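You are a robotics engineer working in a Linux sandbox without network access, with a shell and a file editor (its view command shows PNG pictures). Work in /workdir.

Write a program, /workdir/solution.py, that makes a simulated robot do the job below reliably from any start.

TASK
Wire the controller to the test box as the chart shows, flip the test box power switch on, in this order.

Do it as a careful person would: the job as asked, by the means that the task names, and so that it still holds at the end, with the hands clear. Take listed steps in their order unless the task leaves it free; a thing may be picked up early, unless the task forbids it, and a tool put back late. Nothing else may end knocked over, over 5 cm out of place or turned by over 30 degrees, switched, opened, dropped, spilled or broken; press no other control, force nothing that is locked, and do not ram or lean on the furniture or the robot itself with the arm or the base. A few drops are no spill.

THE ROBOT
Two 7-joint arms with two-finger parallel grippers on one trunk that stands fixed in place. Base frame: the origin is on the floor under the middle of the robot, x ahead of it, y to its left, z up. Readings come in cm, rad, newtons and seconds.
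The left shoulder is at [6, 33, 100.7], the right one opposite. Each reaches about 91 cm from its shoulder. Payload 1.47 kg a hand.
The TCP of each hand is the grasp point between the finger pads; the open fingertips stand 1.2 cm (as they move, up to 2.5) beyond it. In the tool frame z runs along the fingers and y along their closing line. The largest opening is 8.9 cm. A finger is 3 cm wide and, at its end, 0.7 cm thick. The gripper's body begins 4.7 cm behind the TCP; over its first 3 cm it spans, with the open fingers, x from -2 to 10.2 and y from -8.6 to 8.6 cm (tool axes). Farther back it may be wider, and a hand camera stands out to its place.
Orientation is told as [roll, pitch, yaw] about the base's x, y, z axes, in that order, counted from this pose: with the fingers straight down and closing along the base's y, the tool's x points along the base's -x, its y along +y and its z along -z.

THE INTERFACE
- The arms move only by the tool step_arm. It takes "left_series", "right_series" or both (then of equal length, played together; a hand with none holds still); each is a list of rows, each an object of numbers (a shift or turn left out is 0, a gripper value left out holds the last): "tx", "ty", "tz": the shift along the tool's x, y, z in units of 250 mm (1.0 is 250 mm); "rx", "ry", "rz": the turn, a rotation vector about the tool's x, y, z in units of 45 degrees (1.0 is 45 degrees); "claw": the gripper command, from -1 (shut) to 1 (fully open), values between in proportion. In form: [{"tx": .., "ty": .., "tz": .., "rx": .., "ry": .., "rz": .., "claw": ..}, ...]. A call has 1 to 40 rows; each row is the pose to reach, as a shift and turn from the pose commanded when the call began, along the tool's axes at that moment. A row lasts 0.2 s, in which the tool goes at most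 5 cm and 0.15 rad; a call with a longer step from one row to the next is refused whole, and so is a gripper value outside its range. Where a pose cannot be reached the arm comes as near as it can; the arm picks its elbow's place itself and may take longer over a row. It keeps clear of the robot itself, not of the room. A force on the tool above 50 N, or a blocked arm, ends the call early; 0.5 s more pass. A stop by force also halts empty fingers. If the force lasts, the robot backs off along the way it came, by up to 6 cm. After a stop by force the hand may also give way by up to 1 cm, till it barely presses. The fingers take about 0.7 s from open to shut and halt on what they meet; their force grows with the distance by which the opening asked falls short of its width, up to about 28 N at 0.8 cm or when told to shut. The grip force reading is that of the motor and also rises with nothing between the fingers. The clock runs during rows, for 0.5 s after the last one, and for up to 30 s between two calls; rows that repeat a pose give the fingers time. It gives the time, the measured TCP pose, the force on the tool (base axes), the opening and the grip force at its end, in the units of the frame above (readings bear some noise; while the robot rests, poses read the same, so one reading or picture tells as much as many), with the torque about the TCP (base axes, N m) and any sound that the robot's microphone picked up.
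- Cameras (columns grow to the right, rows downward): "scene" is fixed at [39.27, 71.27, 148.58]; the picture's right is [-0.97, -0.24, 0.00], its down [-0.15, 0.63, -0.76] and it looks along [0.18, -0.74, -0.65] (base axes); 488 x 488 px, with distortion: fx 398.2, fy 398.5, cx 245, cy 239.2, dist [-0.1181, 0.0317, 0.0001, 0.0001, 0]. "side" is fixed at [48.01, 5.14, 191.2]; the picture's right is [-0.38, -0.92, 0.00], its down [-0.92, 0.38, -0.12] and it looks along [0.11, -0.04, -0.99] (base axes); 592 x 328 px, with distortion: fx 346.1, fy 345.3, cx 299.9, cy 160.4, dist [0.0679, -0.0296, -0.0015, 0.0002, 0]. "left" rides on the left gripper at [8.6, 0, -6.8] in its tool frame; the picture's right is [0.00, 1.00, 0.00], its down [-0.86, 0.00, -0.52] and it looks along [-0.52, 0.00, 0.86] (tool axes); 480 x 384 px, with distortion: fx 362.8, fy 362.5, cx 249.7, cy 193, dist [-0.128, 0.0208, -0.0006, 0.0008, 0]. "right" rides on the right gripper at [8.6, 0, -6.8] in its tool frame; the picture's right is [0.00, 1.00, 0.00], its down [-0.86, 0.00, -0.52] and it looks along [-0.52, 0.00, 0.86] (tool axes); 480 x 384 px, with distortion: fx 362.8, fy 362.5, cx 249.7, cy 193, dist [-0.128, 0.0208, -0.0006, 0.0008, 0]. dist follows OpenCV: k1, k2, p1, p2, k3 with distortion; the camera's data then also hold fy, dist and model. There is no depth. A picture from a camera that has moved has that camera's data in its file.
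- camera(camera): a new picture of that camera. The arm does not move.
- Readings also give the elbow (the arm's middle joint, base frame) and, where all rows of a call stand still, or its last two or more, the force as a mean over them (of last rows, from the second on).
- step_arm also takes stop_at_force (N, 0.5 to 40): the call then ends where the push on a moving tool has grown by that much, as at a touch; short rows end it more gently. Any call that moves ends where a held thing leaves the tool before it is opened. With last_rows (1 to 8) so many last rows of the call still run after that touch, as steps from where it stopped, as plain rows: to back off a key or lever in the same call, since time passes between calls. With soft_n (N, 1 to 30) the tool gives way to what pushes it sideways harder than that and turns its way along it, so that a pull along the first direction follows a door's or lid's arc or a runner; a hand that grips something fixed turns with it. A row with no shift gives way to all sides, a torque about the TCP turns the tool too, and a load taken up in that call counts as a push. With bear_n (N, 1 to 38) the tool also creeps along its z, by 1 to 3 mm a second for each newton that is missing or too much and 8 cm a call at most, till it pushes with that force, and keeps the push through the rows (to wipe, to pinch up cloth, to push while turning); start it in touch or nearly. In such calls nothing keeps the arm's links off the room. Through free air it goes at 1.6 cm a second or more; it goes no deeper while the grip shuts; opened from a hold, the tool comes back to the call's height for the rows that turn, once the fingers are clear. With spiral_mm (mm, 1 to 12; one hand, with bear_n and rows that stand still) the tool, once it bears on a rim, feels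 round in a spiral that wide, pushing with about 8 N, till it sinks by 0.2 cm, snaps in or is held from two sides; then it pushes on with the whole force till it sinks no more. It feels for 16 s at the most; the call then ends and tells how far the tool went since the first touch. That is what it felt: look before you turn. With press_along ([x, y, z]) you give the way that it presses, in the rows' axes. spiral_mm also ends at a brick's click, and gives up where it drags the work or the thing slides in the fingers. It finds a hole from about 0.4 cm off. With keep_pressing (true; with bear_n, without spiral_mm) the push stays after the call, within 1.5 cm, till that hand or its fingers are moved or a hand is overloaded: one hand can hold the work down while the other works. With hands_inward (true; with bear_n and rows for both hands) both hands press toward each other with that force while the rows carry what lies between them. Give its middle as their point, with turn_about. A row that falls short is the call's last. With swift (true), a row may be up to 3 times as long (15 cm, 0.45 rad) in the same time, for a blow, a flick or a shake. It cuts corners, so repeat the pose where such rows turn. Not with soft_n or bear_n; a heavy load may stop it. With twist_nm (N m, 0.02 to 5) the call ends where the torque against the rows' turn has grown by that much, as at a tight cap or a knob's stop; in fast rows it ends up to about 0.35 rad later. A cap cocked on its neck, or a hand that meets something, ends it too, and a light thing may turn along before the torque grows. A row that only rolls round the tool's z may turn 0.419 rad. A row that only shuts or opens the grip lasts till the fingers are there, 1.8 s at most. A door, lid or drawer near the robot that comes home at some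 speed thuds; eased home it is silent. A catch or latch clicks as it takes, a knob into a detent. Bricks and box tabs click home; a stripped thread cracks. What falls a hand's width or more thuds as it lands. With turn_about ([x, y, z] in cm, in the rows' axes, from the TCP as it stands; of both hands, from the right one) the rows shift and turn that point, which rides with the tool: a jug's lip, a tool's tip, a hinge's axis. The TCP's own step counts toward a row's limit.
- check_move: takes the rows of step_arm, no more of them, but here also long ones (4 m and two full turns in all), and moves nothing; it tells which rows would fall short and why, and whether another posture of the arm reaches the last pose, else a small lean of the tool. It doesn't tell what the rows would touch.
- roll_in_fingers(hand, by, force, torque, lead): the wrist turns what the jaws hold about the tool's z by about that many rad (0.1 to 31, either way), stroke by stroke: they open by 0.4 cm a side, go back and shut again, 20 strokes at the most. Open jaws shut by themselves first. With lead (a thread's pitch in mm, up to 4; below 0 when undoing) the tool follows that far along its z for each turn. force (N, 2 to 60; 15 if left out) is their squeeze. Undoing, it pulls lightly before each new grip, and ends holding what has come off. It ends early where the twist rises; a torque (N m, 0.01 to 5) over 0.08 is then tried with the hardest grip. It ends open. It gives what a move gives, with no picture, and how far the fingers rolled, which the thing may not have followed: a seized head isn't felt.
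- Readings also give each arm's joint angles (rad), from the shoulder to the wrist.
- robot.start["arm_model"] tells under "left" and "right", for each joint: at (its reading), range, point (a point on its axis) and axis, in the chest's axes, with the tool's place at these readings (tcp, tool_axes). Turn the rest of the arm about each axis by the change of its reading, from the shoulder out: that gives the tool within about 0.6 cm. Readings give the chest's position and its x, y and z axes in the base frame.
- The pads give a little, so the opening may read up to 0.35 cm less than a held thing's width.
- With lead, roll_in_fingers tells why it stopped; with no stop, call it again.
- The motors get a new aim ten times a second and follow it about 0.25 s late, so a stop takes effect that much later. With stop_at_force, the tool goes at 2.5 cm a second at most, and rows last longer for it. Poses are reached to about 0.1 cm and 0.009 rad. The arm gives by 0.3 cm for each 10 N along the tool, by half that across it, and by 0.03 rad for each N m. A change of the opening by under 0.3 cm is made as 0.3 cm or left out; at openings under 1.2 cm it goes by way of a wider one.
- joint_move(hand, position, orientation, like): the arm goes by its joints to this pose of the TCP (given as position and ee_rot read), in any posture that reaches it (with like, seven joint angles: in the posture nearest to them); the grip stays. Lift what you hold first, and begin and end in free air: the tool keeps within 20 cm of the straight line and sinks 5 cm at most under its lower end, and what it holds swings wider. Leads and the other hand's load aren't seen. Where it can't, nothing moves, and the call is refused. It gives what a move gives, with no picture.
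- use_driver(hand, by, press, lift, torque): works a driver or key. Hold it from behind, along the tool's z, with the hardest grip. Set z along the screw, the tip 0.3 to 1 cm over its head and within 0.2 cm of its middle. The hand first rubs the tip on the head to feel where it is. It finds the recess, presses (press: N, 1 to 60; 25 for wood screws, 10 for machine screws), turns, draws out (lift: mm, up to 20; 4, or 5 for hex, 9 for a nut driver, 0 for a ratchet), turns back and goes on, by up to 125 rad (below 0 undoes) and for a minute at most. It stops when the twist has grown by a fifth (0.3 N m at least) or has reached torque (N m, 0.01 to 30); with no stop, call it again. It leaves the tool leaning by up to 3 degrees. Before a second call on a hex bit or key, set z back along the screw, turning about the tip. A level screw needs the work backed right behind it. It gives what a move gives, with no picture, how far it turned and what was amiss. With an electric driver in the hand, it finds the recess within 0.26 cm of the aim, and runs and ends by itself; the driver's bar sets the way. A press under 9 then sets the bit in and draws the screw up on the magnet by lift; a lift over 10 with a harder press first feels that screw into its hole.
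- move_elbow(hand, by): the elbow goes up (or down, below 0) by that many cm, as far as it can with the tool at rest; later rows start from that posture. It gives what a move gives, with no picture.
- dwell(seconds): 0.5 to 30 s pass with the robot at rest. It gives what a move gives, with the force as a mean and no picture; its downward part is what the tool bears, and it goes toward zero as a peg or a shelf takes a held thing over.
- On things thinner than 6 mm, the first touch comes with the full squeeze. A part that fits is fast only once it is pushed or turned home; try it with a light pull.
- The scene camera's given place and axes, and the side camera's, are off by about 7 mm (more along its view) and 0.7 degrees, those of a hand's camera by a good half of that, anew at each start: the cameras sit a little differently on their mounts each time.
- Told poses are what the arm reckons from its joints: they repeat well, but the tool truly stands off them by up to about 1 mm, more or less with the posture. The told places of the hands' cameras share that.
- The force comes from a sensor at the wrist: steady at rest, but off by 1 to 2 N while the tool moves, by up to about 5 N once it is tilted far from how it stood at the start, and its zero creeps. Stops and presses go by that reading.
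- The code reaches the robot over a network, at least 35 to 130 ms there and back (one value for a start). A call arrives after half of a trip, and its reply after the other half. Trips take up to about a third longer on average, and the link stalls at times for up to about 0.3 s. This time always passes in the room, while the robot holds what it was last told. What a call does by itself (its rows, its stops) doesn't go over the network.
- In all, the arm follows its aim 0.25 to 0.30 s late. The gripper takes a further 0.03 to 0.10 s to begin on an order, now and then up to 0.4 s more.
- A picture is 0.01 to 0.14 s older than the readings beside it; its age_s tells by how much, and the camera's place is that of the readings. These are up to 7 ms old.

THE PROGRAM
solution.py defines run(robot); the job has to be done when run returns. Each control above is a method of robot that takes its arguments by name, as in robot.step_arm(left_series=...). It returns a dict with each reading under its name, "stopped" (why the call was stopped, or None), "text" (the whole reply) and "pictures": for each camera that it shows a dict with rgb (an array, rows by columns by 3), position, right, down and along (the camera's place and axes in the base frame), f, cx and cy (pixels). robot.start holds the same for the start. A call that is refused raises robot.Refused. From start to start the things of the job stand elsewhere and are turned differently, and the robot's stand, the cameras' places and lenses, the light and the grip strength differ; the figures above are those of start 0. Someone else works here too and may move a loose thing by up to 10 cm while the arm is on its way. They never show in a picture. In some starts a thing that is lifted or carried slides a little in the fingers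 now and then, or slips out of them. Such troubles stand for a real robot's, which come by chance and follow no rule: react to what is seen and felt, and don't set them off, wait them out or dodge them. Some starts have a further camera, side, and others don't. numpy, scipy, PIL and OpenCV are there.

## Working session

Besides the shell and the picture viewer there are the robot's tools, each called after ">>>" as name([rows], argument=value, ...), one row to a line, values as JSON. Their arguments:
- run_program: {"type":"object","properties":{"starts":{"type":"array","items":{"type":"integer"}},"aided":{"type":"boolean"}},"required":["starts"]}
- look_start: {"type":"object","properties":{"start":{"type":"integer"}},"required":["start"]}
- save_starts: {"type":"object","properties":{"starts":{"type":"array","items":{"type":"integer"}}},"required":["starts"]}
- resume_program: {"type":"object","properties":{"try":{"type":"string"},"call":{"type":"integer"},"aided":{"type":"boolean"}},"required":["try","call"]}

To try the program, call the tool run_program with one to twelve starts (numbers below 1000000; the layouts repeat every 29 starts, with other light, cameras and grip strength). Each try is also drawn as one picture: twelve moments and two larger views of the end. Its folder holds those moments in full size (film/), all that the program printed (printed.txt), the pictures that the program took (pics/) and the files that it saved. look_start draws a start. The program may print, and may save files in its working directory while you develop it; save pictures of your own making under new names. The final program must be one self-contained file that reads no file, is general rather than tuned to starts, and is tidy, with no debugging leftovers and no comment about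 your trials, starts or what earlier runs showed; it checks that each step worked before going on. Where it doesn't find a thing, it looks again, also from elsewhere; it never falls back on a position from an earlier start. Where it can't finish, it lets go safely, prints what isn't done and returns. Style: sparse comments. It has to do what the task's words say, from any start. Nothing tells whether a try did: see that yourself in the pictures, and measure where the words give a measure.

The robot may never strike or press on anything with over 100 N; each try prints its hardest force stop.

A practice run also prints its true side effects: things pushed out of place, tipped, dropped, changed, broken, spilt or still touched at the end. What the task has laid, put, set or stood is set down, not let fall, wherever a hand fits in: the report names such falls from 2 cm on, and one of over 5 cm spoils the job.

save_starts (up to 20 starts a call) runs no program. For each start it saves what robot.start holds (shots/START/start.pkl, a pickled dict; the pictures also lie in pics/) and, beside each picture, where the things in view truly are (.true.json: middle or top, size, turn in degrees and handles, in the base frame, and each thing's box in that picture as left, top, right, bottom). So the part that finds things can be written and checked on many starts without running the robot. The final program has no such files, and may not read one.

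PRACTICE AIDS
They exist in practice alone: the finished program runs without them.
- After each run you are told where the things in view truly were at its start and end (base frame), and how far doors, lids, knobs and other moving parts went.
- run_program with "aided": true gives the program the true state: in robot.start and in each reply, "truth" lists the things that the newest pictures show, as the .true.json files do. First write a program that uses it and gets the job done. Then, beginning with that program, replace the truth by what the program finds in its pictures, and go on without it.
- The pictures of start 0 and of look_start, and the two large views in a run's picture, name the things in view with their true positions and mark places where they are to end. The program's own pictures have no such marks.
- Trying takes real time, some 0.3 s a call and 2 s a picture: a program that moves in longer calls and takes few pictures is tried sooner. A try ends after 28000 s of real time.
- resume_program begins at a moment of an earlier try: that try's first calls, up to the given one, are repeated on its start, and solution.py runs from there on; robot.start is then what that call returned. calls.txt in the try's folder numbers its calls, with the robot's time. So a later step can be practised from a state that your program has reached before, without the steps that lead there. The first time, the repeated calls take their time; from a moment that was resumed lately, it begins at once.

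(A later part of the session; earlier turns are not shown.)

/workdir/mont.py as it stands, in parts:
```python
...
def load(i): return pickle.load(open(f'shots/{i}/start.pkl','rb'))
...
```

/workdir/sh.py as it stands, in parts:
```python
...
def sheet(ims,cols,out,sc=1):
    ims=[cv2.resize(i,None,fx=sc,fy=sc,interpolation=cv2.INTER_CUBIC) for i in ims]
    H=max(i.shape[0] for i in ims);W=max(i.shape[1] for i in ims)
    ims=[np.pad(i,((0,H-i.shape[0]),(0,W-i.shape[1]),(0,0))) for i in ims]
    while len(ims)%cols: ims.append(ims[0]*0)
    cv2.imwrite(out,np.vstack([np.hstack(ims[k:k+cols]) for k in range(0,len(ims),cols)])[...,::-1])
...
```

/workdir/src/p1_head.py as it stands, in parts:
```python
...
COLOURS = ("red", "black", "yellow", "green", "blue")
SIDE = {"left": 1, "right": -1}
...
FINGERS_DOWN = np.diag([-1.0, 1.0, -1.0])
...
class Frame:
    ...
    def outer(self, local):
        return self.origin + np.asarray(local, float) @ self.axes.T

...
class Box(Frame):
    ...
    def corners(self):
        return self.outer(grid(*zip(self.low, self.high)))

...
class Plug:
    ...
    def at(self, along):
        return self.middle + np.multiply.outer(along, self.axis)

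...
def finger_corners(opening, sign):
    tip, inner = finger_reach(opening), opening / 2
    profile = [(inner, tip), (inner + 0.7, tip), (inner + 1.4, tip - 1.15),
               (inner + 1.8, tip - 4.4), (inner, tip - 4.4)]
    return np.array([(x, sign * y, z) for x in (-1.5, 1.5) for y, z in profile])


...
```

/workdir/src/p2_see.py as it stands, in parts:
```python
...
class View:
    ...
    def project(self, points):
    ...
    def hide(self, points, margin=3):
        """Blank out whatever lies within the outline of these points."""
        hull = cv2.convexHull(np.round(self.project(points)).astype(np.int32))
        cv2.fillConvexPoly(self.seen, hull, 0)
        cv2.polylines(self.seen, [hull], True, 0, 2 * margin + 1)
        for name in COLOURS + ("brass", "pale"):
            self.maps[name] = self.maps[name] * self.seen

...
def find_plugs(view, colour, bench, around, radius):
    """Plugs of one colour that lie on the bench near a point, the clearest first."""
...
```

```bash
cd /workdir && ls && cat src/p1_head.py && cat src/p2_see.py
```

```text
a1.py
cstat.py
e1.py
e2.py
e3.py
e4.py
e5.py
e6.py
geo.py
kin.py
lib0.py
m2.py
mont.py
pics
runs
sh.py
shots
solution.py
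src
start0
t1.py
tv1.py
v
"""Wire the controller to the test box, like to like, then turn the test box on.

The left hand serves the controller and the right hand the test box.
Lengths are in cm and angles in degrees.
"""
import itertools
import re
from collections import Counter
from dataclasses import dataclass

import cv2
import numpy as np
from scipy import ndimage
from scipy.optimize import least_squares, minimize
from scipy.spatial.transform import Rotation

COLOURS = ("red", "black", "yellow", "green", "blue")
SIDE = {"left": 1, "right": -1}
OTHER = {"left": "right", "right": "left"}
UP = np.array([0.0, 0.0, 1.0])
FINGERS_DOWN = np.diag([-1.0, 1.0, -1.0])

# Boxes, in their own frames: origin at the middle socket, x into the box, z up.
BOX_NAME = {"left": "controller", "right": "test box"}
SOCKET_ORDER = {"left": COLOURS, "right": ("yellow", "green", "blue", "red", "black")}
SOCKET_PITCH = 4.2
SOCKET_HEIGHT = 4.5
RING_RADIUS = 1.07
BOX_FAR_CORNER = {"left": (9.0, 11.6, 2.9), "right": (11.0, 12.0, 4.5)}
KNOB_TOP = np.array([5.5, 4.0, 6.9])

# Plugs, along their axis from the middle of the body.
PIN_TIP, BODY_HALF, TAIL_END = 3.15, 1.55, -2.5
PIN_RADIUS, BODY_RADIUS, TAIL_RADIUS = 0.2, 0.65, 0.28
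LEAD_SPAN = 55.0

FULL_OPENING = 8.88


class GiveUp(Exception):
    pass


def unit(v):
    v = np.asarray(v, float)
    return v / np.linalg.norm(v, axis=-1, keepdims=True)


def grid(*ranges):
    return np.stack(np.meshgrid(*ranges, indexing="ij"), -1).reshape(-1, len(ranges))


def ramp(x, low, high):
    return np.clip((x - low) / (high - low), 0, 1)


def direction(yaw):
    return np.array([np.cos(np.radians(yaw)), np.sin(np.radians(yaw)), 0.0])


def heading(v):
    return np.degrees(np.arctan2(v[1], v[0]))


def turned(axis, angle):
    return Rotation.from_rotvec(unit(axis) * np.radians(angle)).as_matrix()


def attitude(yaw, lean=0.0, roll=0.0):
    """Tool axes; a positive lean swings the fingers away from the camera's side."""
    return Rotation.from_euler("xyz", [roll, -lean, yaw], degrees=True).as_matrix() @ FINGERS_DOWN


@dataclass
class Frame:
    origin: np.ndarray
    axes: np.ndarray

    @staticmethod
    def placing(local, point, axes):
        """The frame with these axes that puts a local point at a given point."""
        return Frame(point - axes @ np.asarray(local, float), axes)

    def outer(self, local):
        return self.origin + np.asarray(local, float) @ self.axes.T

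    def inner(self, points):
        return (np.asarray(points, float) - self.origin) @ self.axes

    def shifted(self, by):
        return Frame(self.origin + by, self.axes)


class Box(Frame):
    def __init__(self, hand, middle, yaw):
        super().__init__(np.array(middle, float), turned(UP, yaw))
        self.hand, self.yaw = hand, yaw
        self.inward = self.axes[:, 0]
        self.bench = self.origin[2] - SOCKET_HEIGHT
        depth, half, top = BOX_FAR_CORNER[hand]
        self.low, self.high = np.array([0, -half, -SOCKET_HEIGHT]), np.array([depth, half, top])

    def socket(self, colour):
        return self.outer([0, (2 - SOCKET_ORDER[self.hand].index(colour)) * SOCKET_PITCH, 0])

    def corners(self):
        return self.outer(grid(*zip(self.low, self.high)))

    def distance(self, points):
        excess = np.abs(self.inner(points) - (self.low + self.high) / 2) - (self.high - self.low) / 2
        return np.linalg.norm(np.maximum(excess, 0), axis=-1) + np.minimum(excess.max(-1), 0)


@dataclass
class Plug:
    colour: str
    middle: np.ndarray
    axis: np.ndarray
    score: float = 0.0

    def at(self, along):
        return self.middle + np.multiply.outer(along, self.axis)

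    def frame(self):
        return Frame(self.middle, turned(UP, heading(self.axis)))

    def distance(self, points):
        along = np.clip((points - self.middle) @ self.axis, -BODY_HALF, BODY_HALF)
        return np.linalg.norm(points - self.at(along), axis=-1) - BODY_RADIUS


def finger_reach(opening):
    return 2.5 - 1.3 * (max(opening - 1.5, 0) / 7.4) ** 2


def finger_corners(opening, sign):
    tip, inner = finger_reach(opening), opening / 2
    profile = [(inner, tip), (inner + 0.7, tip), (inner + 1.4, tip - 1.15),
               (inner + 1.8, tip - 4.4), (inner, tip - 4.4)]
    return np.array([(x, sign * y, z) for x in (-1.5, 1.5) for y, z in profile])


def gripper_points(opening):
    """Points on the outside of the fingers, links, housing and camera, in tool axes."""
    tip, inner = finger_reach(opening), opening / 2
    outlines = [(1.5, [(inner, tip), (inner + 0.7, tip), (inner + 1.4, tip - 1.15), (inner + 1.8, tip - 4.4)]),
                (0.8, [(inner + 1.8, tip - 3.6), (inner + 5.2, tip - 6.5), (inner + 4.8, tip - 8.0)])]
    parts = []
    for half, line in outlines:
        line = np.concatenate([np.linspace(a, b, 5) for a, b in zip(line, line[1:])])
        parts += [np.c_[np.full(len(line), x), sign * line[:, 0], line[:, 1]]
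                  for x in np.linspace(-half, half, 3) for sign in (-1, 1)]
    parts.append(grid([-2.4, 0, 2.4], np.linspace(-5.3, 5.3, 7), [-4.7, -6, -7.5]))
    parts.append(grid([-5.8, -4.5], [-2.5, 0, 2.5], [-8.2]))
    parts.append(grid([7, 8.6, 10.3], [-1.6, 1.6], [-4.7, -6.5]))
    return np.concatenate(parts)


def colour_maps(rgb):
    """How much each pixel looks like each material, judged against the bench's green."""
    smooth = cv2.GaussianBlur(rgb.astype(np.float32), (0, 0), 0.8)
    log = np.log(smooth + 8)
    warm, cool = log[..., 0] - log[..., 1], log[..., 2] - log[..., 1]
    bench = (warm < -0.15) & (warm + cool < -0.4) & (smooth[..., 1] > 45)
    log = log - np.median(log[bench] if bench.sum() > 500 else log.reshape(-1, 3), axis=0)
    warm, cool, light = log[..., 0] - log[..., 1], log[..., 2] - log[..., 1], log[..., 1]
    maps = {"red": ramp(warm + 0.5 * np.minimum(cool, 0), 0.6, 1.05) * ramp(cool, -0.45, -0.2),
            "yellow": ramp(-cool, 0.15, 0.55) * ramp(warm, 0.1, 0.35),
            "blue": ramp(cool - 0.45 * np.maximum(warm, 0), 0.2, 0.55),
            "green": ramp(-(warm + cool) / 2, 0.07, 0.24) * ramp(-warm, -0.05, 0.08),
            "brass": ramp(warm - cool, 0.3, 0.8) * ramp(warm, 0.1, 0.35) * ramp(-cool, -0.05, 0.2)}
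    grey = ramp(warm + cool, 0.2, 0.42) * (1 - np.max([maps[c] for c in maps], axis=0))
    maps["black"] = grey * ramp(-light, 0.3, 0.62)
    maps["pale"] = ramp(warm + cool, 0.35, 0.5) * (grey - maps["black"])
    maps["whiteness"] = smooth.min(-1)
    return maps


class View:
    def __init__(self, picture, mount):
        axes = np.array([picture["right"], picture["down"], picture["along"]], float).T
        self.told = Frame(np.array(picture["position"], float), Rotation.from_matrix(axes).as_matrix())
        self.focal = np.array([picture["f"], picture.get("fy", picture["f"])])
        self.centre = np.array([picture["cx"], picture["cy"]])
        self.dist = np.array(picture.get("dist", np.zeros(5)), float)
        self.maps = colour_maps(picture["rgb"])
        self.seen = np.ones(picture["rgb"].shape[:2], np.float32)
        self.remount(mount)

    def remount(self, mount):
        """Correct the told place by a shift and a turn in the camera's own axes."""
        self.eye = Frame(self.told.outer(mount[:3]), self.told.axes @ Rotation.from_rotvec(mount[3:]).as_matrix())

    def project(self, points):
        local = self.eye.inner(points)
        x, y = (np.clip(local[..., i] / np.maximum(local[..., 2], 0.1), -1.1, 1.1) for i in (0, 1))
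        k1, k2, p1, p2, k3 = self.dist
        r = x * x + y * y
        gain = 1 + r * (k1 + r * (k2 + r * k3))
        return np.stack([x * gain + 2 * p1 * x * y + p2 * (r + 2 * x * x),
                         y * gain + 2 * p2 * x * y + p1 * (r + 2 * y * y)], -1) * self.focal + self.centre

    def on_level(self, pixels, height):
        flat = (np.reshape(pixels, (-1, 1, 2)) - self.centre) / self.focal
        flat = cv2.undistortPoints(flat, np.eye(3), self.dist).reshape(-1, 2)
        rays = np.c_[flat, np.ones(len(flat))] @ self.eye.axes.T
        return self.eye.origin + rays * (height - self.eye.origin[2]) / np.minimum(rays[:, 2:], -1e-3)

    def sample(self, image, points):
        pixels = self.project(points)
        image = self.maps[image] if isinstance(image, str) else image
        return ndimage.map_coordinates(image, [pixels[..., 1], pixels[..., 0]], order=1)

    def hide(self, points, margin=3):
        """Blank out whatever lies within the outline of these points."""
        hull = cv2.convexHull(np.round(self.project(points)).astype(np.int32))
        cv2.fillConvexPoly(self.seen, hull, 0)
        cv2.polylines(self.seen, [hull], True, 0, 2 * margin + 1)
        for name in COLOURS + ("brass", "pale"):
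            self.maps[name] = self.maps[name] * self.seen

    def others(self, colour):
        return np.max([self.maps[c] for c in COLOURS if c != colour], axis=0)


def ring_candidates(view, colour):
    labels, count = ndimage.label(view.maps[colour] > 0.5)
    found = []
    for index, window in enumerate(ndimage.find_objects(labels), 1):
        window = tuple(slice(max(s.start - 5, 0), s.stop + 5) for s in window)
        blob = ndimage.binary_fill_holes(labels[window] == index)
        rim = ndimage.binary_dilation(blob, iterations=4) & ~ndimage.binary_dilation(blob, iterations=2)
        if 20 < blob.sum() < 3000 and rim.any() and view.maps["pale"][window][rim].mean() > 0.45:
            row, column = ndimage.center_of_mass(blob)
            found.append((column + window[1].start, row + window[0].start))
    return np.reshape(found, (-1, 2))


def find_box(view, hand):
    """The nearest level row of rings in this box's colour order, or None."""
    rings = [ring_candidates(view, colour) for colour in SOCKET_ORDER[hand]]
    eye, best = view.eye.origin, None
    for i, j in ((0, 4), (0, 3), (1, 4)):
        for pair in itertools.product(rings[i], rings[j]):
            a, b = view.on_level(np.array(pair), eye[2] - 1) - eye
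            scale = (j - i) * SOCKET_PITCH / max(np.linalg.norm(a - b), 1e-6)
            box = Box(hand, eye + scale * (a + (b - a) * (2 - i) / (j - i)), heading(a - b) - 90)
            pixels = view.project([box.socket(colour) for colour in SOCKET_ORDER[hand]])
            slack = 0.13 * np.linalg.norm(pixels[1] - pixels[2])
            hits = sum(len(r) > 0 and np.linalg.norm(r - p, axis=1).min() < slack for r, p in zip(rings, pixels))
            near = np.linalg.norm(box.origin[:2])
            if hits >= 4 and near < 90 and box.inner(eye)[0] < 0 and (best is None or near < best[0]):
                best = near, box


def measure_rings(view, box, search):
    """The pixel at the middle of each socket ring that is in full view."""
    step = 0.05
    offsets = np.arange(-28, 29) * step
    radius = np.hypot(*np.meshgrid(offsets, offsets))
    inside = ramp(0.14 - np.abs(radius - RING_RADIUS + 0.14), 0, 0.07)
    outside = ramp(0.14 - np.abs(radius - RING_RADIUS - 0.14), 0, 0.07)
    inside, outside = (np.float32(k / k.sum()) for k in (inside, outside))
    span = np.arange(-28 - int(search / step), 29 + int(search / step)) * step
    patch = grid([0], span, span).reshape(len(span), len(span), 3) @ box.axes.T
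    found = {}
    for colour in SOCKET_ORDER[box.hand]:
        points = box.socket(colour) + patch

        def response(image, kernel):
            return cv2.matchTemplate(view.sample(image, points), kernel, cv2.TM_CCORR)

        likeness = response(colour, inside) + response("pale", outside)
        contrast = response("whiteness", outside - inside) * (likeness > likeness.max() - 0.35)
        i, j = np.unravel_index(contrast.argmax(), contrast.shape)
        if not (0 < i < len(contrast) - 1 and 0 < j < len(contrast) - 1):
            continue
        if response(colour, inside)[i, j] < 0.45 or response(view.seen, outside)[i, j] < 0.999:
            continue
        fine = [0.5 * (a - c) / (a - 2 * b + c) for a, b, c in (contrast[i - 1:i + 2, j], contrast[i, j - 1:j + 2])]
        found[colour] = view.project(points[i + 28, j + 28] + box.axes[:, 1:] @ fine * step)
    return found


def adjust(sightings, box, mount):
    """Fit the box's place and the camera's mounting error to all rings seen so far."""
    spread = np.array([0.35, 0.35, 0.45, 0.008, 0.008, 0.008])

    def residuals(x):
        trial, errors = Box(box.hand, x[6:9], x[9]), [x[:6] / spread]
        for view, rings in sightings:
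            view.remount(x[:6])
            errors += [(view.project(trial.socket(c)) - pixel) / 0.7 for c, pixel in rings.items()]
        return np.concatenate(errors)

    fit = least_squares(residuals, np.r_[mount, box.origin, box.yaw], loss="soft_l1", f_scale=2.0,
                        x_scale=np.r_[spread, 1, 1, 1, 1])
    return Box(box.hand, fit.x[6:9], fit.x[9]), fit.x[:6]


class Outline:
    """Pairs of points just inside and just outside a plug's outline, as seen from a camera."""

    def __init__(self, held):
        arc = np.radians(np.linspace(-50, 50, 7) if held else np.linspace(-70, 70, 8))
        rows = []  # along the axis, radius, angle from the axis, on the pin, weight
        for sign in (-1, 1):
            side = sign * np.pi / 2
            rows += [(s, PIN_RADIUS, side, 1, 1.0) for s in np.linspace(PIN_TIP - 0.7, PIN_TIP - 0.2, 3)]
            rows += [(s, TAIL_RADIUS, side, 0, 1.0) for s in np.linspace(TAIL_END + 0.1, TAIL_END + 0.4, 2)]
            if not held:
                rows += [(s, BODY_RADIUS, side, 0, 1.0) for s in np.linspace(-1.3, 1.3, 8)]
        rows += [(PIN_TIP - 0.08, PIN_RADIUS, a, 1, 2.0) for a in (-0.4, 0, 0.4)]
        rows += [(BODY_HALF - 0.08, BODY_RADIUS, a, 0, 1.3) for a in arc if abs(a) > 0.4]
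        rows += [(-BODY_HALF + 0.04, BODY_RADIUS, np.pi - a, 0, 1.3) for a in arc if abs(a) > 0.5]
        self.along, self.radius, self.angle, pin, weight = np.array(rows).T
        self.pin, self.weight = pin > 0, weight / weight.sum()

    def pairs(self, view, middle, axis, pixels):
        middle, axis = middle[..., None, :], axis[..., None, :]
        centres = middle + self.along[:, None] * axis
        sight = centres - view.eye.origin
        gap = pixels * np.linalg.norm(sight, axis=-1, keepdims=True) / view.focal[0]
        sight = unit(sight)
        across = unit(np.cross(axis, sight))
        ahead = np.cross(sight, across)
        oblique = np.abs(np.sum(axis * sight, -1, keepdims=True))
        sin, cos = np.sin(self.angle)[:, None], np.cos(self.angle)[:, None]
        edge = centres + self.radius[:, None] * (sin * across + cos * oblique * ahead)
        normal = unit(sin * (oblique + 0.05) * across + cos * ahead)
        return edge - normal * np.minimum(gap, 0.8 * self.radius[:, None]), edge + normal * gap

    def contrast(self, view, colour, middle, axis, pixels=1.5):
        inner, outer = self.pairs(view, middle, axis, pixels)
        total = 0.0
        for name, part in ((colour, ~self.pin), ("brass", self.pin)):
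            step = view.sample(name, inner[..., part, :]) - view.sample(name, outer[..., part, :])
            total = total + step @ self.weight[part]
        return total


LYING, HELD = Outline(held=False), Outline(held=True)


def polish(cost, start, steps):
    simplex = np.vstack([start, start + np.diag(steps)])
    return minimize(cost, start, method="Nelder-Mead",
                    options={"initial_simplex": simplex, "xatol": 5e-3, "fatol": 1e-4, "maxfev": 250}).x


def plug_likeness(view, colour, middle, axis):
    """Outline contrast, helped by a filled body, a pin that ends and a lead that goes on."""
    def line(name, start, stop, aside=0.0):
        along = np.linspace(start, stop, 5)[:, None]
        points = (middle + aside * np.cross(UP, axis))[..., None, :] + along * axis[..., None, :]
        return view.sample(name, points).mean(-1)

    def lead(sign):
        return np.max([line(colour, sign * 3.6, sign * 4.4, a) for a in (-0.5, -0.25, 0, 0.25, 0.5)], axis=0)

    body = np.mean([line(colour, -1.2, 1.2, a) for a in (-0.35, 0, 0.35)], axis=0)
    ends = line("brass", 2.3, 2.9) + line(colour, -1.9, -2.6) + lead(-1) - lead(1)
    return 0.55 * LYING.contrast(view, colour, middle, axis, 2.0) + 0.21 * body + 0.08 * ends


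def find_plugs(view, colour, bench, around, radius):
    """Plugs of one colour that lie on the bench near a point, the clearest first."""
    step, height = 0.12, bench + BODY_RADIUS
    span = np.arange(-radius, radius, step)
    points = grid(around[0] + span, around[1] + span, [height]).reshape(len(span), len(span), 3)
    thick = cv2.GaussianBlur(view.sample(colour, points), (0, 0), 0.42 / step)
    thick[thick < ndimage.maximum_filter(thick, int(2.5 / step))] = 0
    trials = grid(np.linspace(-1.2, 1.2, 9), [-0.15, 0.15], np.radians(np.arange(0, 360, 8)))
    axes = np.c_[np.cos(trials[:, 2]), np.sin(trials[:, 2]), np.zeros(len(trials))]
    shifts = trials[:, :1] * axes + trials[:, 1:2] * np.cross(UP, axes)

    def placed(x):
        return np.array([x[0], x[1], height]), np.array([np.cos(x[2]), np.sin(x[2]), 0])

    plugs = []
    for _ in range(8):
        peak = np.unravel_index(thick.argmax(), thick.shape)
        if thick[peak] < 0.42:
            break
        thick[np.linalg.norm(points - points[peak], axis=-1) < 1.5] = 0
        scores = plug_likeness(view, colour, points[peak] + shifts, axes)
        if scores.max() < 0.3:
            continue
        x = np.r_[(points[peak] + shifts[scores.argmax()])[:2], trials[scores.argmax(), 2]]
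        for pixels in (2.5, 1.3):
            x = polish(lambda x: -LYING.contrast(view, colour, *placed(x), pixels), x, [0.12, 0.12, 0.06])
        plugs.append(Plug(colour, *placed(x), float(plug_likeness(view, colour, *placed(x)))))
    kept = []
    for plug in sorted(plugs, key=lambda p: -p.score):
        if plug.score > 0.42 and all(np.linalg.norm(plug.middle - p.middle) > 3 for p in kept):
            kept.append(plug)
    return kept


def find_held(view, tool, expected):
    """Where a plug sits between the fingers, in tool axes; it can slide and tip only in their plane."""
    tipped = np.arctan2(expected.axis[2], -expected.axis[0])

    def placed(x):
        x = np.moveaxis(x, -1, 0)
        axis = np.stack([-np.cos(x[3]), x[4], np.sin(x[3])], -1)
        return np.stack(x[:3], -1), axis

    def merit(x, pixels):
        middle, axis = placed(x)
        grip_height = middle[..., 2] - axis[..., 2] * middle[..., 0] / axis[..., 0]
        doubt = (((grip_height - expected.middle[2]) / 0.25) ** 2 + (x[..., 1] / 0.2) ** 2
                 + (x[..., 4] / 0.02) ** 2 + ((x[..., 3] - tipped) / 0.3) ** 2)
        fit = HELD.contrast(view, expected.colour, tool.outer(middle), axis @ tool.axes.T, pixels)
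        return fit - 0.02 * doubt

    trials = grid(expected.middle[0] + np.arange(-1.6, 1.61, 0.1), [-0.08, 0.08],
                  expected.middle[2] + np.array([-0.5, -0.25, 0, 0.2]), tipped + np.radians(np.arange(-24, 25, 3)), [0])
    x = trials[merit(trials, 4.0).argmax()]
    for pixels in (3.0, 1.5):
        x = polish(lambda x: -merit(x, pixels), x, [0.08, 0.05, 0.08, 0.03, 0.01])
    return Plug(expected.colour, *placed(x), float(merit(x, 2.5)))
```

```bash
cd /workdir && cat a1.py && cat tv1.py && cat sh.py && cat mont.py
```

```text
import numpy as np, cv2, pickle
from scipy.spatial.transform import Rotation as Rot
R0=np.diag([-1.,1,-1])
LOG=open('log.txt','w')
def log(*a): print(*a,file=LOG,flush=True)
def ori(yaw=0,lean=0,roll=0):
    return Rot.from_euler('xyz',[roll,-lean,yaw],degrees=True).as_matrix()@R0
class Arm:
    def __init__(s,robot,name,st):
        s.r=robot;s.n=name;s.st=st;s.cmd=s.pose()
    def pose(s):
        return np.array(s.st[s.n+'_position'],float),Rot.from_euler('xyz',s.st[s.n+'_ee_rot']).as_matrix()@R0
    def get(s,k): return s.st[s.n+'_'+k]
    def call(s,rows,**kw):
        rep=s.r.step_arm(**{s.n+'_series':rows},**kw);s.st.update(rep)
        log('   ',s.n,rep['t'],s.get('position'),s.get('ee_rot'),s.get('contact_force'),s.get('opening'),[l[:60] for l in rep['text'].split('\n') if not l.startswith(('left','right','chest','t:','stops'))])
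        return rep
    def go(s,p,R=None,step=3.,opening=None,via=(),**kw):
        p0,Ra=s.cmd;R=Ra if R is None else R
        rows=[];pa,Rb=p0,Ra
        for q,Q in list(via)+[(p,R)]:
            q=np.asarray(q,float);rv=Rot.from_matrix(Rb.T@Q).as_rotvec()
            n=max(1,int(np.ceil(max(np.linalg.norm(q-pa)/step,np.linalg.norm(rv)/.13))))
            for k in range(1,n+1):
                d=Ra.T@(pa+(q-pa)*k/n-p0)/25;r=Rot.from_matrix(Ra.T@Rb@Rot.from_rotvec(rv*k/n).as_matrix()).as_rotvec()/(np.pi/4)
                rows.append(dict(zip(('tx','ty','tz','rx','ry','rz'),map(float,(*d,*r)))))
            pa,Rb=q,Q
        if opening is not None:
            for r in rows:r['claw']=float(np.clip(opening/4.44-1,-1,1))
        rep=s.call((rows+rows[-1:])[:40],**kw)
        m,M=s.pose()
        if rep['stopped'] or np.linalg.norm(m-p)>.3: s.cmd=m,M
        else: s.cmd=pa+.3*(m-pa),Rb@Rot.from_rotvec(.3*Rot.from_matrix(Rb.T@M).as_rotvec()).as_matrix()
        return rep
    def grip(s,o): return s.call([{'claw':float(np.clip(o/4.44-1,-1,1))}])
N=[0]
def run(robot):
    st=dict(robot.start);A={h:Arm(robot,h,st) for h in('left','right')}
    def cam(c,tag=''):
        rep=robot.camera(camera=c);st.update(rep);p=dict(rep['pictures'][c]);p['state']={k:v for k,v in st.items() if k not in('pictures','arm_model')}
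        N[0]+=1;pickle.dump(p,open(f'x_{N[0]:03d}_{c}_{tag}.pkl','wb'));return rep['truth']
    pv=np.array([t for t in st['truth'] if 'switch' in t['name']][0]['pivot']);face=pv[0]-5.5
    S={('left',c):pv[1]+34.4-4.2*i for i,c in enumerate(('red','black','yellow','green','blue'))}
    S.update({('right',c):pv[1]+4.4-4.2*i for i,c in enumerate(('yellow','green','blue','red','black'))})
    sg={'left':1,'right':-1}
    def home(h):
        A[h].go([face-20,pv[1]+11+sg[h]*30,102],ori(sg[h]*0,-12),opening=8.9)
    for h in A: home(h)
    def find(h,c,T):
        P=[t for t in T if t['name']==c+' plug'];P=max(P,key=lambda t:sg[h]*t['centre'][1] if t['centre'][2]<77 else -99)
        L=[t for t in T if t['name']==c+' lead'][0];C=np.array(P['centre'])
        e=min(np.array(L['corners']),key=lambda e:np.linalg.norm(e-C));d=C-e
        return C,np.degrees(np.arctan2(d[1],d[0]))
    T=st['truth']
    T0=robot.start['truth']
    for h,c in S:
        C,yaw=find(h,c,T0)
        if face-C[0]<6.6 and -19<C[1]-pv[1]<39:
            a=A[h];d=np.array([np.cos(np.radians(yaw)),np.sin(np.radians(yaw)),0]);B=C-.3*d
            log('relocate',h,c,C,yaw)
            R=ori(np.clip(yaw-90*sg[h],-8,8) if face-C[0]>2.2 else 0,8)
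            g=np.array([-max(0,1.85-(face-C[0])),0,2.45]);B[2]=74.85
            a.go(B-R@g+[-2,0,8],R,opening=4.0);cam(h,'rel0')
            a.go(B-R@g+[0,0,1.2],R);cam(h,'rel1')
            a.go(B-R@g+[0,0,-.4],R,step=.1,stop_at_force=2);cam(h,'rel2')
            a.grip(0);cam(h,'rel3')
            p,R=a.cmd
            q=p.copy();q[0]-=8.5-(face-C[0])
            a.go(q+[0,0,.1],via=[(p+[-.3,0,1.5],R),(q+[0,0,1.5],R)],step=1);cam(h,'rel4')
            a.grip(4.0);a.go(q+[0,0,8]);home(h)
            log('  ->',find(h,c,cam(h,'rel5')))
    for c in ('yellow','green','blue','black','red'):
      for h in ('left','right'):
        a=A[h];T=cam(h,'survey')
        if not any(t['name']==c+' lead' for t in T): T=cam('scene')
        C,yaw=find(h,c,T);log('plug',h,c,C,yaw)
        d=np.array([np.cos(np.radians(yaw)),np.sin(np.radians(yaw)),0])
        lean=6 if np.hypot(face-8,S[h,c]-33*sg[h])>69.5 else 0
        R=ori(yaw,lean);tip=np.array([-3.6,0,2.15])
        tip=np.array([-3.6*np.cos(np.radians(lean)),0,2.15+3.6*np.sin(np.radians(lean))])
        G=C+2.8*d-R@tip
        a.go(G+[0,0,7],R,opening=2.4);cam(h,'hover')
        a.go(G,R,via=[(G+[0,0,1],R)],step=1,stop_at_force=5);cam(h,'down')
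        a.grip(0)
        a.go(G+[0,0,5.5],step=1.5);cam(h,'held')
        R2=ori(0,lean);K=np.array([face,S[h,c],78.5])
        a.go(K-R2@tip+[-2.5,0,1.8],R2,step=2)
        a.go(K-R2@tip+[-.5,0,0],R2,step=1);cam(h,'aim')
        rep=a.call([{}]*3,bear_n=32,spiral_mm=4,press_along=list(map(float,R2.T@[1,0,0])),turn_about=list(map(float,tip)));a.cmd=a.pose()
        if 'snap' not in rep['text']:
            rep=a.go(a.cmd[0]+[1.5,0,0],step=.1,stop_at_force=38)
        log('SNAP' if 'snap' in rep['text'] else 'NOSNAP',h,c)
        cam(h,'in')
        a.grip(2.2);a.cmd=a.pose()
        a.go(a.cmd[0]+[-.3,0,6],step=1.5);cam(h,'out');home(h)
    for h in A: cam(h,'end')
import json,time,sys
exec(open('src/p1_head.py').read()+open('src/p2_see.py').read())
from mont import load
def tool(st,h): return Frame(np.array(st[h+'_position']),Rotation.from_euler('xyz',st[h+'_ee_rot']).as_matrix()@FINGERS_DOWN)
if __name__=='__main__':
  np.set_printoptions(precision=1,suppress=True)
  good=[];bad=[];miss=[]
  for i in range(29):
    s=load(i);T=json.load(open(f'shots/{i}/pics/000_scene.true.json'))['things']
    pv=np.array([x for x in T if 'switch' in x['name']][0]['pivot'])
    TB={'left':Box('left',[pv[0]-5.5,pv[1]+26,78.5],0),'right':Box('right',[pv[0]-5.5,pv[1]-4,78.5],0)}
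    for h in SIDE:
        v=View(s['pictures'][h],np.zeros(6))
        for sg in(-1,1): v.hide(tool(s,h).outer(finger_corners(8.88,sg)),8)
        b=find_box(v,h)
        if b is None or np.linalg.norm(b.origin-TB[h].origin)>2: print(i,h,'box',b and (b.origin-TB[h].origin,b.yaw))
        for k in TB: v.hide(TB[k].corners())
        for c in COLOURS:
            P=find_plugs(v,c,74,[pv[0]-18,s[h+'_position'][1]],32)
            tr=[t for t in T if t['name']==c+' plug']
            for p in P:
                t=min(tr,key=lambda t:np.linalg.norm(p.at(.35)-t['centre']));d=np.linalg.norm(p.at(.35)-t['centre'])
                out=np.sign(t['centre'][1]-pv[1]-11)
                if d<1.7 and p.axis[1]*out>0: good.append((p.score,c,i,h));t['f']=1
                else: bad.append((round(p.score,2),c,i,h,p.middle,round(d,1)))
            for t in tr:
                if not t.pop('f',0) and v.sample(v.seen,np.array(t['centre'])+grid([-1.5,1.5],[-4,4],[0])).min()>.99: miss.append((c,i,h,t['centre']))
  for c in COLOURS: print(c,np.percentile([g[0] for g in good if g[1]==c],[0,10,50,90])*100)
  print('bad',*bad,sep='\n');print('miss',*miss,sep='\n')
import sys,pickle,cv2,numpy as np
def sheet(ims,cols,out,sc=1):
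    ims=[cv2.resize(i,None,fx=sc,fy=sc,interpolation=cv2.INTER_CUBIC) for i in ims]
    H=max(i.shape[0] for i in ims);W=max(i.shape[1] for i in ims)
    ims=[np.pad(i,((0,H-i.shape[0]),(0,W-i.shape[1]),(0,0))) for i in ims]
    while len(ims)%cols: ims.append(ims[0]*0)
    cv2.imwrite(out,np.vstack([np.hstack(ims[k:k+cols]) for k in range(0,len(ims),cols)])[...,::-1])
if __name__=='__main__':
    cols=int(sys.argv[1]);sc=float(sys.argv[2])
    ims=[]
    for f in sys.argv[3:]:
        im=pickle.load(open(f,'rb'))['rgb'] if f.endswith('pkl') else cv2.imread(f)[...,::-1]
        if im.shape[:2]==(384,480): im=im[::-1,::-1]
        im=im.copy(); cv2.putText(im,f.split('/')[-1][:-4],(5,im.shape[0]-6),0,.5,(255,255,0),1); ims.append(im)
    sheet(ims,cols,'v/a.png',sc)
import pickle,cv2,numpy as np,sys,json
def load(i): return pickle.load(open(f'shots/{i}/start.pkl','rb'))
if __name__=='__main__':
    for i in range(29):
        s=load(i)
        t=json.load(open(f'shots/{i}/pics/000_scene.true.json'))['things']
        sw=[x for x in t if 'switch' in x['name']]
        print(i,s['left_position'],s['right_position'],s['chest position'],list(s['pictures']),s['pictures']['scene']['position'],s['pictures']['left']['rgb'].shape,s['pictures']['left']['f'], sw[0]['pivot'] if sw else None, sw[0]['now'] if sw else None, len(t))
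    for g in range(0,29,6):
        rows=[]
        for i in range(g,min(g+6,29)):
            s=load(i)
            r=[cv2.resize(s['pictures'][c]['rgb'],(480,384)) for c in ('right','left')]
            im=np.hstack(r)[::-1,::-1].copy()
            cv2.putText(im,str(i),(10,370),0,1,(255,255,0),2)
            rows.append(im)
        while len(rows)<6: rows.append(rows[0]*0)
        im=np.vstack([np.hstack(rows[k:k+2]) for k in (0,2,4)])
        cv2.imwrite(f'v/m{g}.png',im[...,::-1])
```

```bash
cd /workdir && ls runs/009_start11 | head -30; python3 sh.py 3 1 runs/009_start4/x_001* runs/009_start4/x_002* runs/009_start4/x_003* runs/009_start4/x_004* runs/009_start4/x_005* runs/009_start4/x_006*
```

```text
calls.txt
film
film.png
log.txt
pics
printed.txt
solution.py
x_001_left_rel0.pkl
x_002_left_rel1.pkl
x_003_left_rel2.pkl
x_004_left_rel3.pkl
x_005_left_rel4.pkl
x_006_left_rel5.pkl
x_007_right_rel0.pkl
x_008_right_rel1.pkl
x_009_right_rel2.pkl
x_010_right_rel3.pkl
x_011_right_rel4.pkl
x_012_right_rel5.pkl
x_013_left_survey.pkl
x_014_left_hover.pkl
x_015_left_down.pkl
x_016_left_held.pkl
x_017_left_aim.pkl
x_018_left_in.pkl
x_019_left_out.pkl
x_020_right_survey.pkl
x_021_right_hover.pkl
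x_022_right_down.pkl
x_023_right_held.pkl
```

View /workdir/v/a.png

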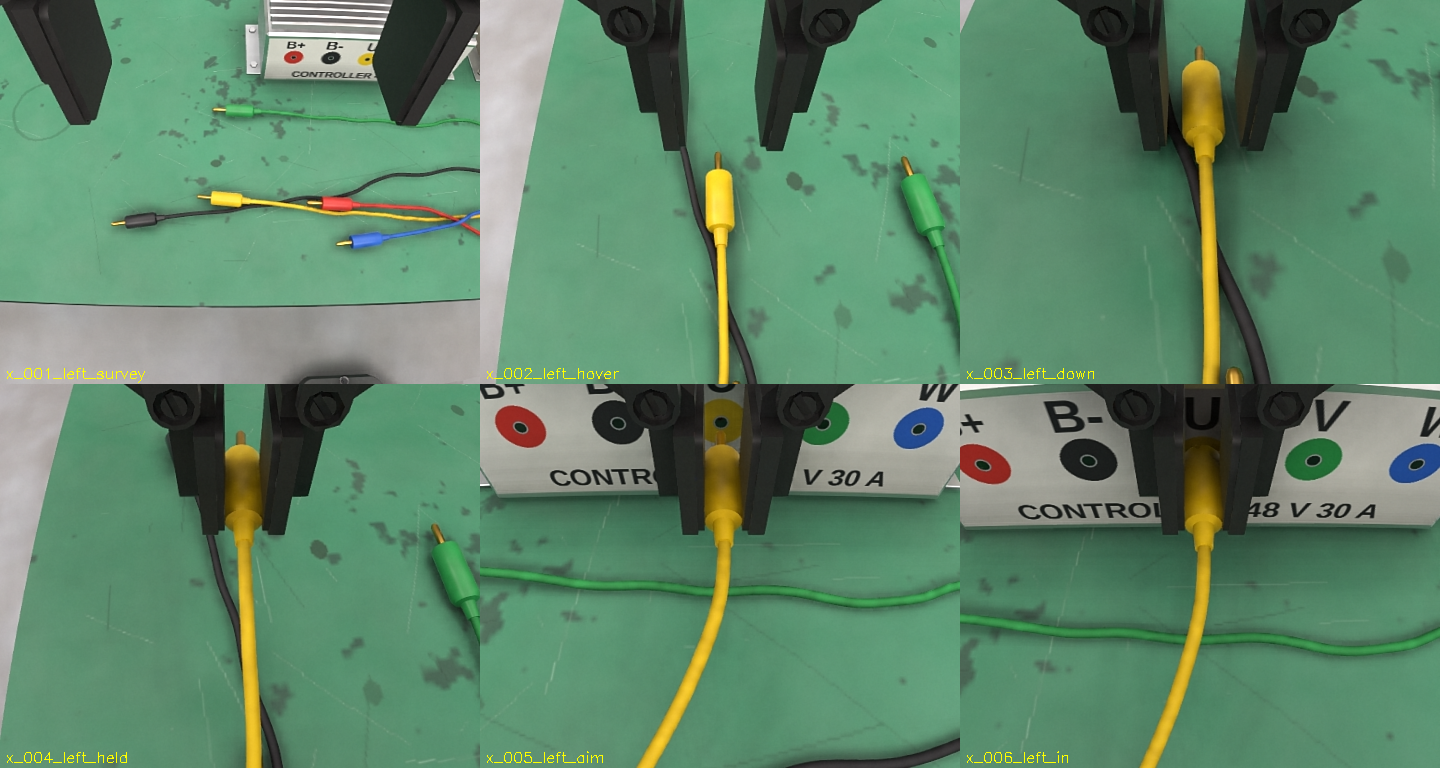

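```bash
cd /workdir && cat > tv2.py <<'EOF'
import json,time,sys,pickle,glob
exec(open('src/p1_head.py').read()+open('src/p2_see.py').read())
from mont import load
def tool(st,h): return Frame(np.array(st[h+'_position']),Rotation.from_euler('xyz',st[h+'_ee_rot']).as_matrix()@FINGERS_DOWN)
def boxes(T):
    pv=np.array([x for x in T if 'switch' in x['name']][0]['pivot'])
    return pv,{'left':Box('left',[pv[0]-5.5,pv[1]+26,78.5],0),'right':Box('right',[pv[0]-5.5,pv[1]-4,78.5],0)}
def startview(i,h):
    s=load(i);T=json.load(open(f'shots/{i}/pics/000_scene.true.json'))['things'];pv,TB=boxes(T)
    v=View(s['pictures'][h],np.zeros(6))
    for sg in(-1,1): v.hide(tool(s,h).outer(finger_corners(8.88,sg)),8)
    for k in TB: v.hide(TB[k].corners())
    return s,T,pv,v
def one(a):
    i,h=a;s,T,pv,v=startview(i,h);out=[]
    for c in COLOURS:
        tr=[t for t in T if t['name']==c+' plug']
        for p in find_plugs(v,c,74,[pv[0]-18,s[h+'_position'][1]],32):
            t=min(tr,key=lambda t:np.linalg.norm(p.at(.35)-t['centre']));d=np.linalg.norm(p.at(.35)-t['centre'])
            o=np.sign(t['centre'][1]-pv[1]-11)
            out.append((i,h,c,p.middle,p.axis,p.score,1 if d<1.7 and p.axis[1]*o>0 else (2 if d<2.5 else 0)))
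    return out
if __name__=='__main__':
    from multiprocessing import Pool
    R=sum(Pool(2).map(one,[(i,h) for i in range(29) for h in SIDE]),[])
    pickle.dump(R,open('cands.pkl','wb'));print(Counter((r[2],r[6]) for r in R))
EOF
time python3 tv2.py
cat > tv3.py <<'EOF'
from tv2 import *
from sh import sheet
R=pickle.load(open('cands.pkl','rb'))
ims=[]
sel=sorted([r for r in R if r[6]!=1],key=lambda r:-r[5])[:48]+sorted([r for r in R if r[6]==1],key=lambda r:r[5])[:24]
for i,h,c,m,a,sc,l in sel:
    s=load(i);v=View(s['pictures'][h],np.zeros(6));px=v.project(m)
    im=cv2.getRectSubPix(s['pictures'][h]['rgb'],(70,70),tuple(map(float,px)));im=cv2.resize(im,None,fx=2,fy=2,interpolation=cv2.INTER_CUBIC)
    for q in (3.15,): cv2.circle(im,tuple(np.int32((v.project(m+q*a)-px+35)*2)),2,(255,0,255),-1)
    cv2.circle(im,(70,70),1,(255,255,255),-1)
    cv2.putText(im,f'{c[:3]}{l} {sc:.2f} {np.linalg.norm(m-v.eye.origin):.0f}',(2,12),0,.4,(255,255,255),1);ims.append(im)
sheet(ims,12,'v/a.png')
EOF
python3 tv3.py
```

```text
Counter({('yellow', 0): 157, ('black', 0): 121, ('blue', 0): 112, ('red', 1): 64, ('blue', 1): 63, ('black', 1): 61, ('yellow', 1): 59, ('green', 1): 59, ('green', 0): 23, ('red', 0): 17, ('yellow', 2): 4, ('red', 2): 2, ('blue', 2): 1})
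real	0m54.554s
user	1m37.407s
sys	0m4.194s
```

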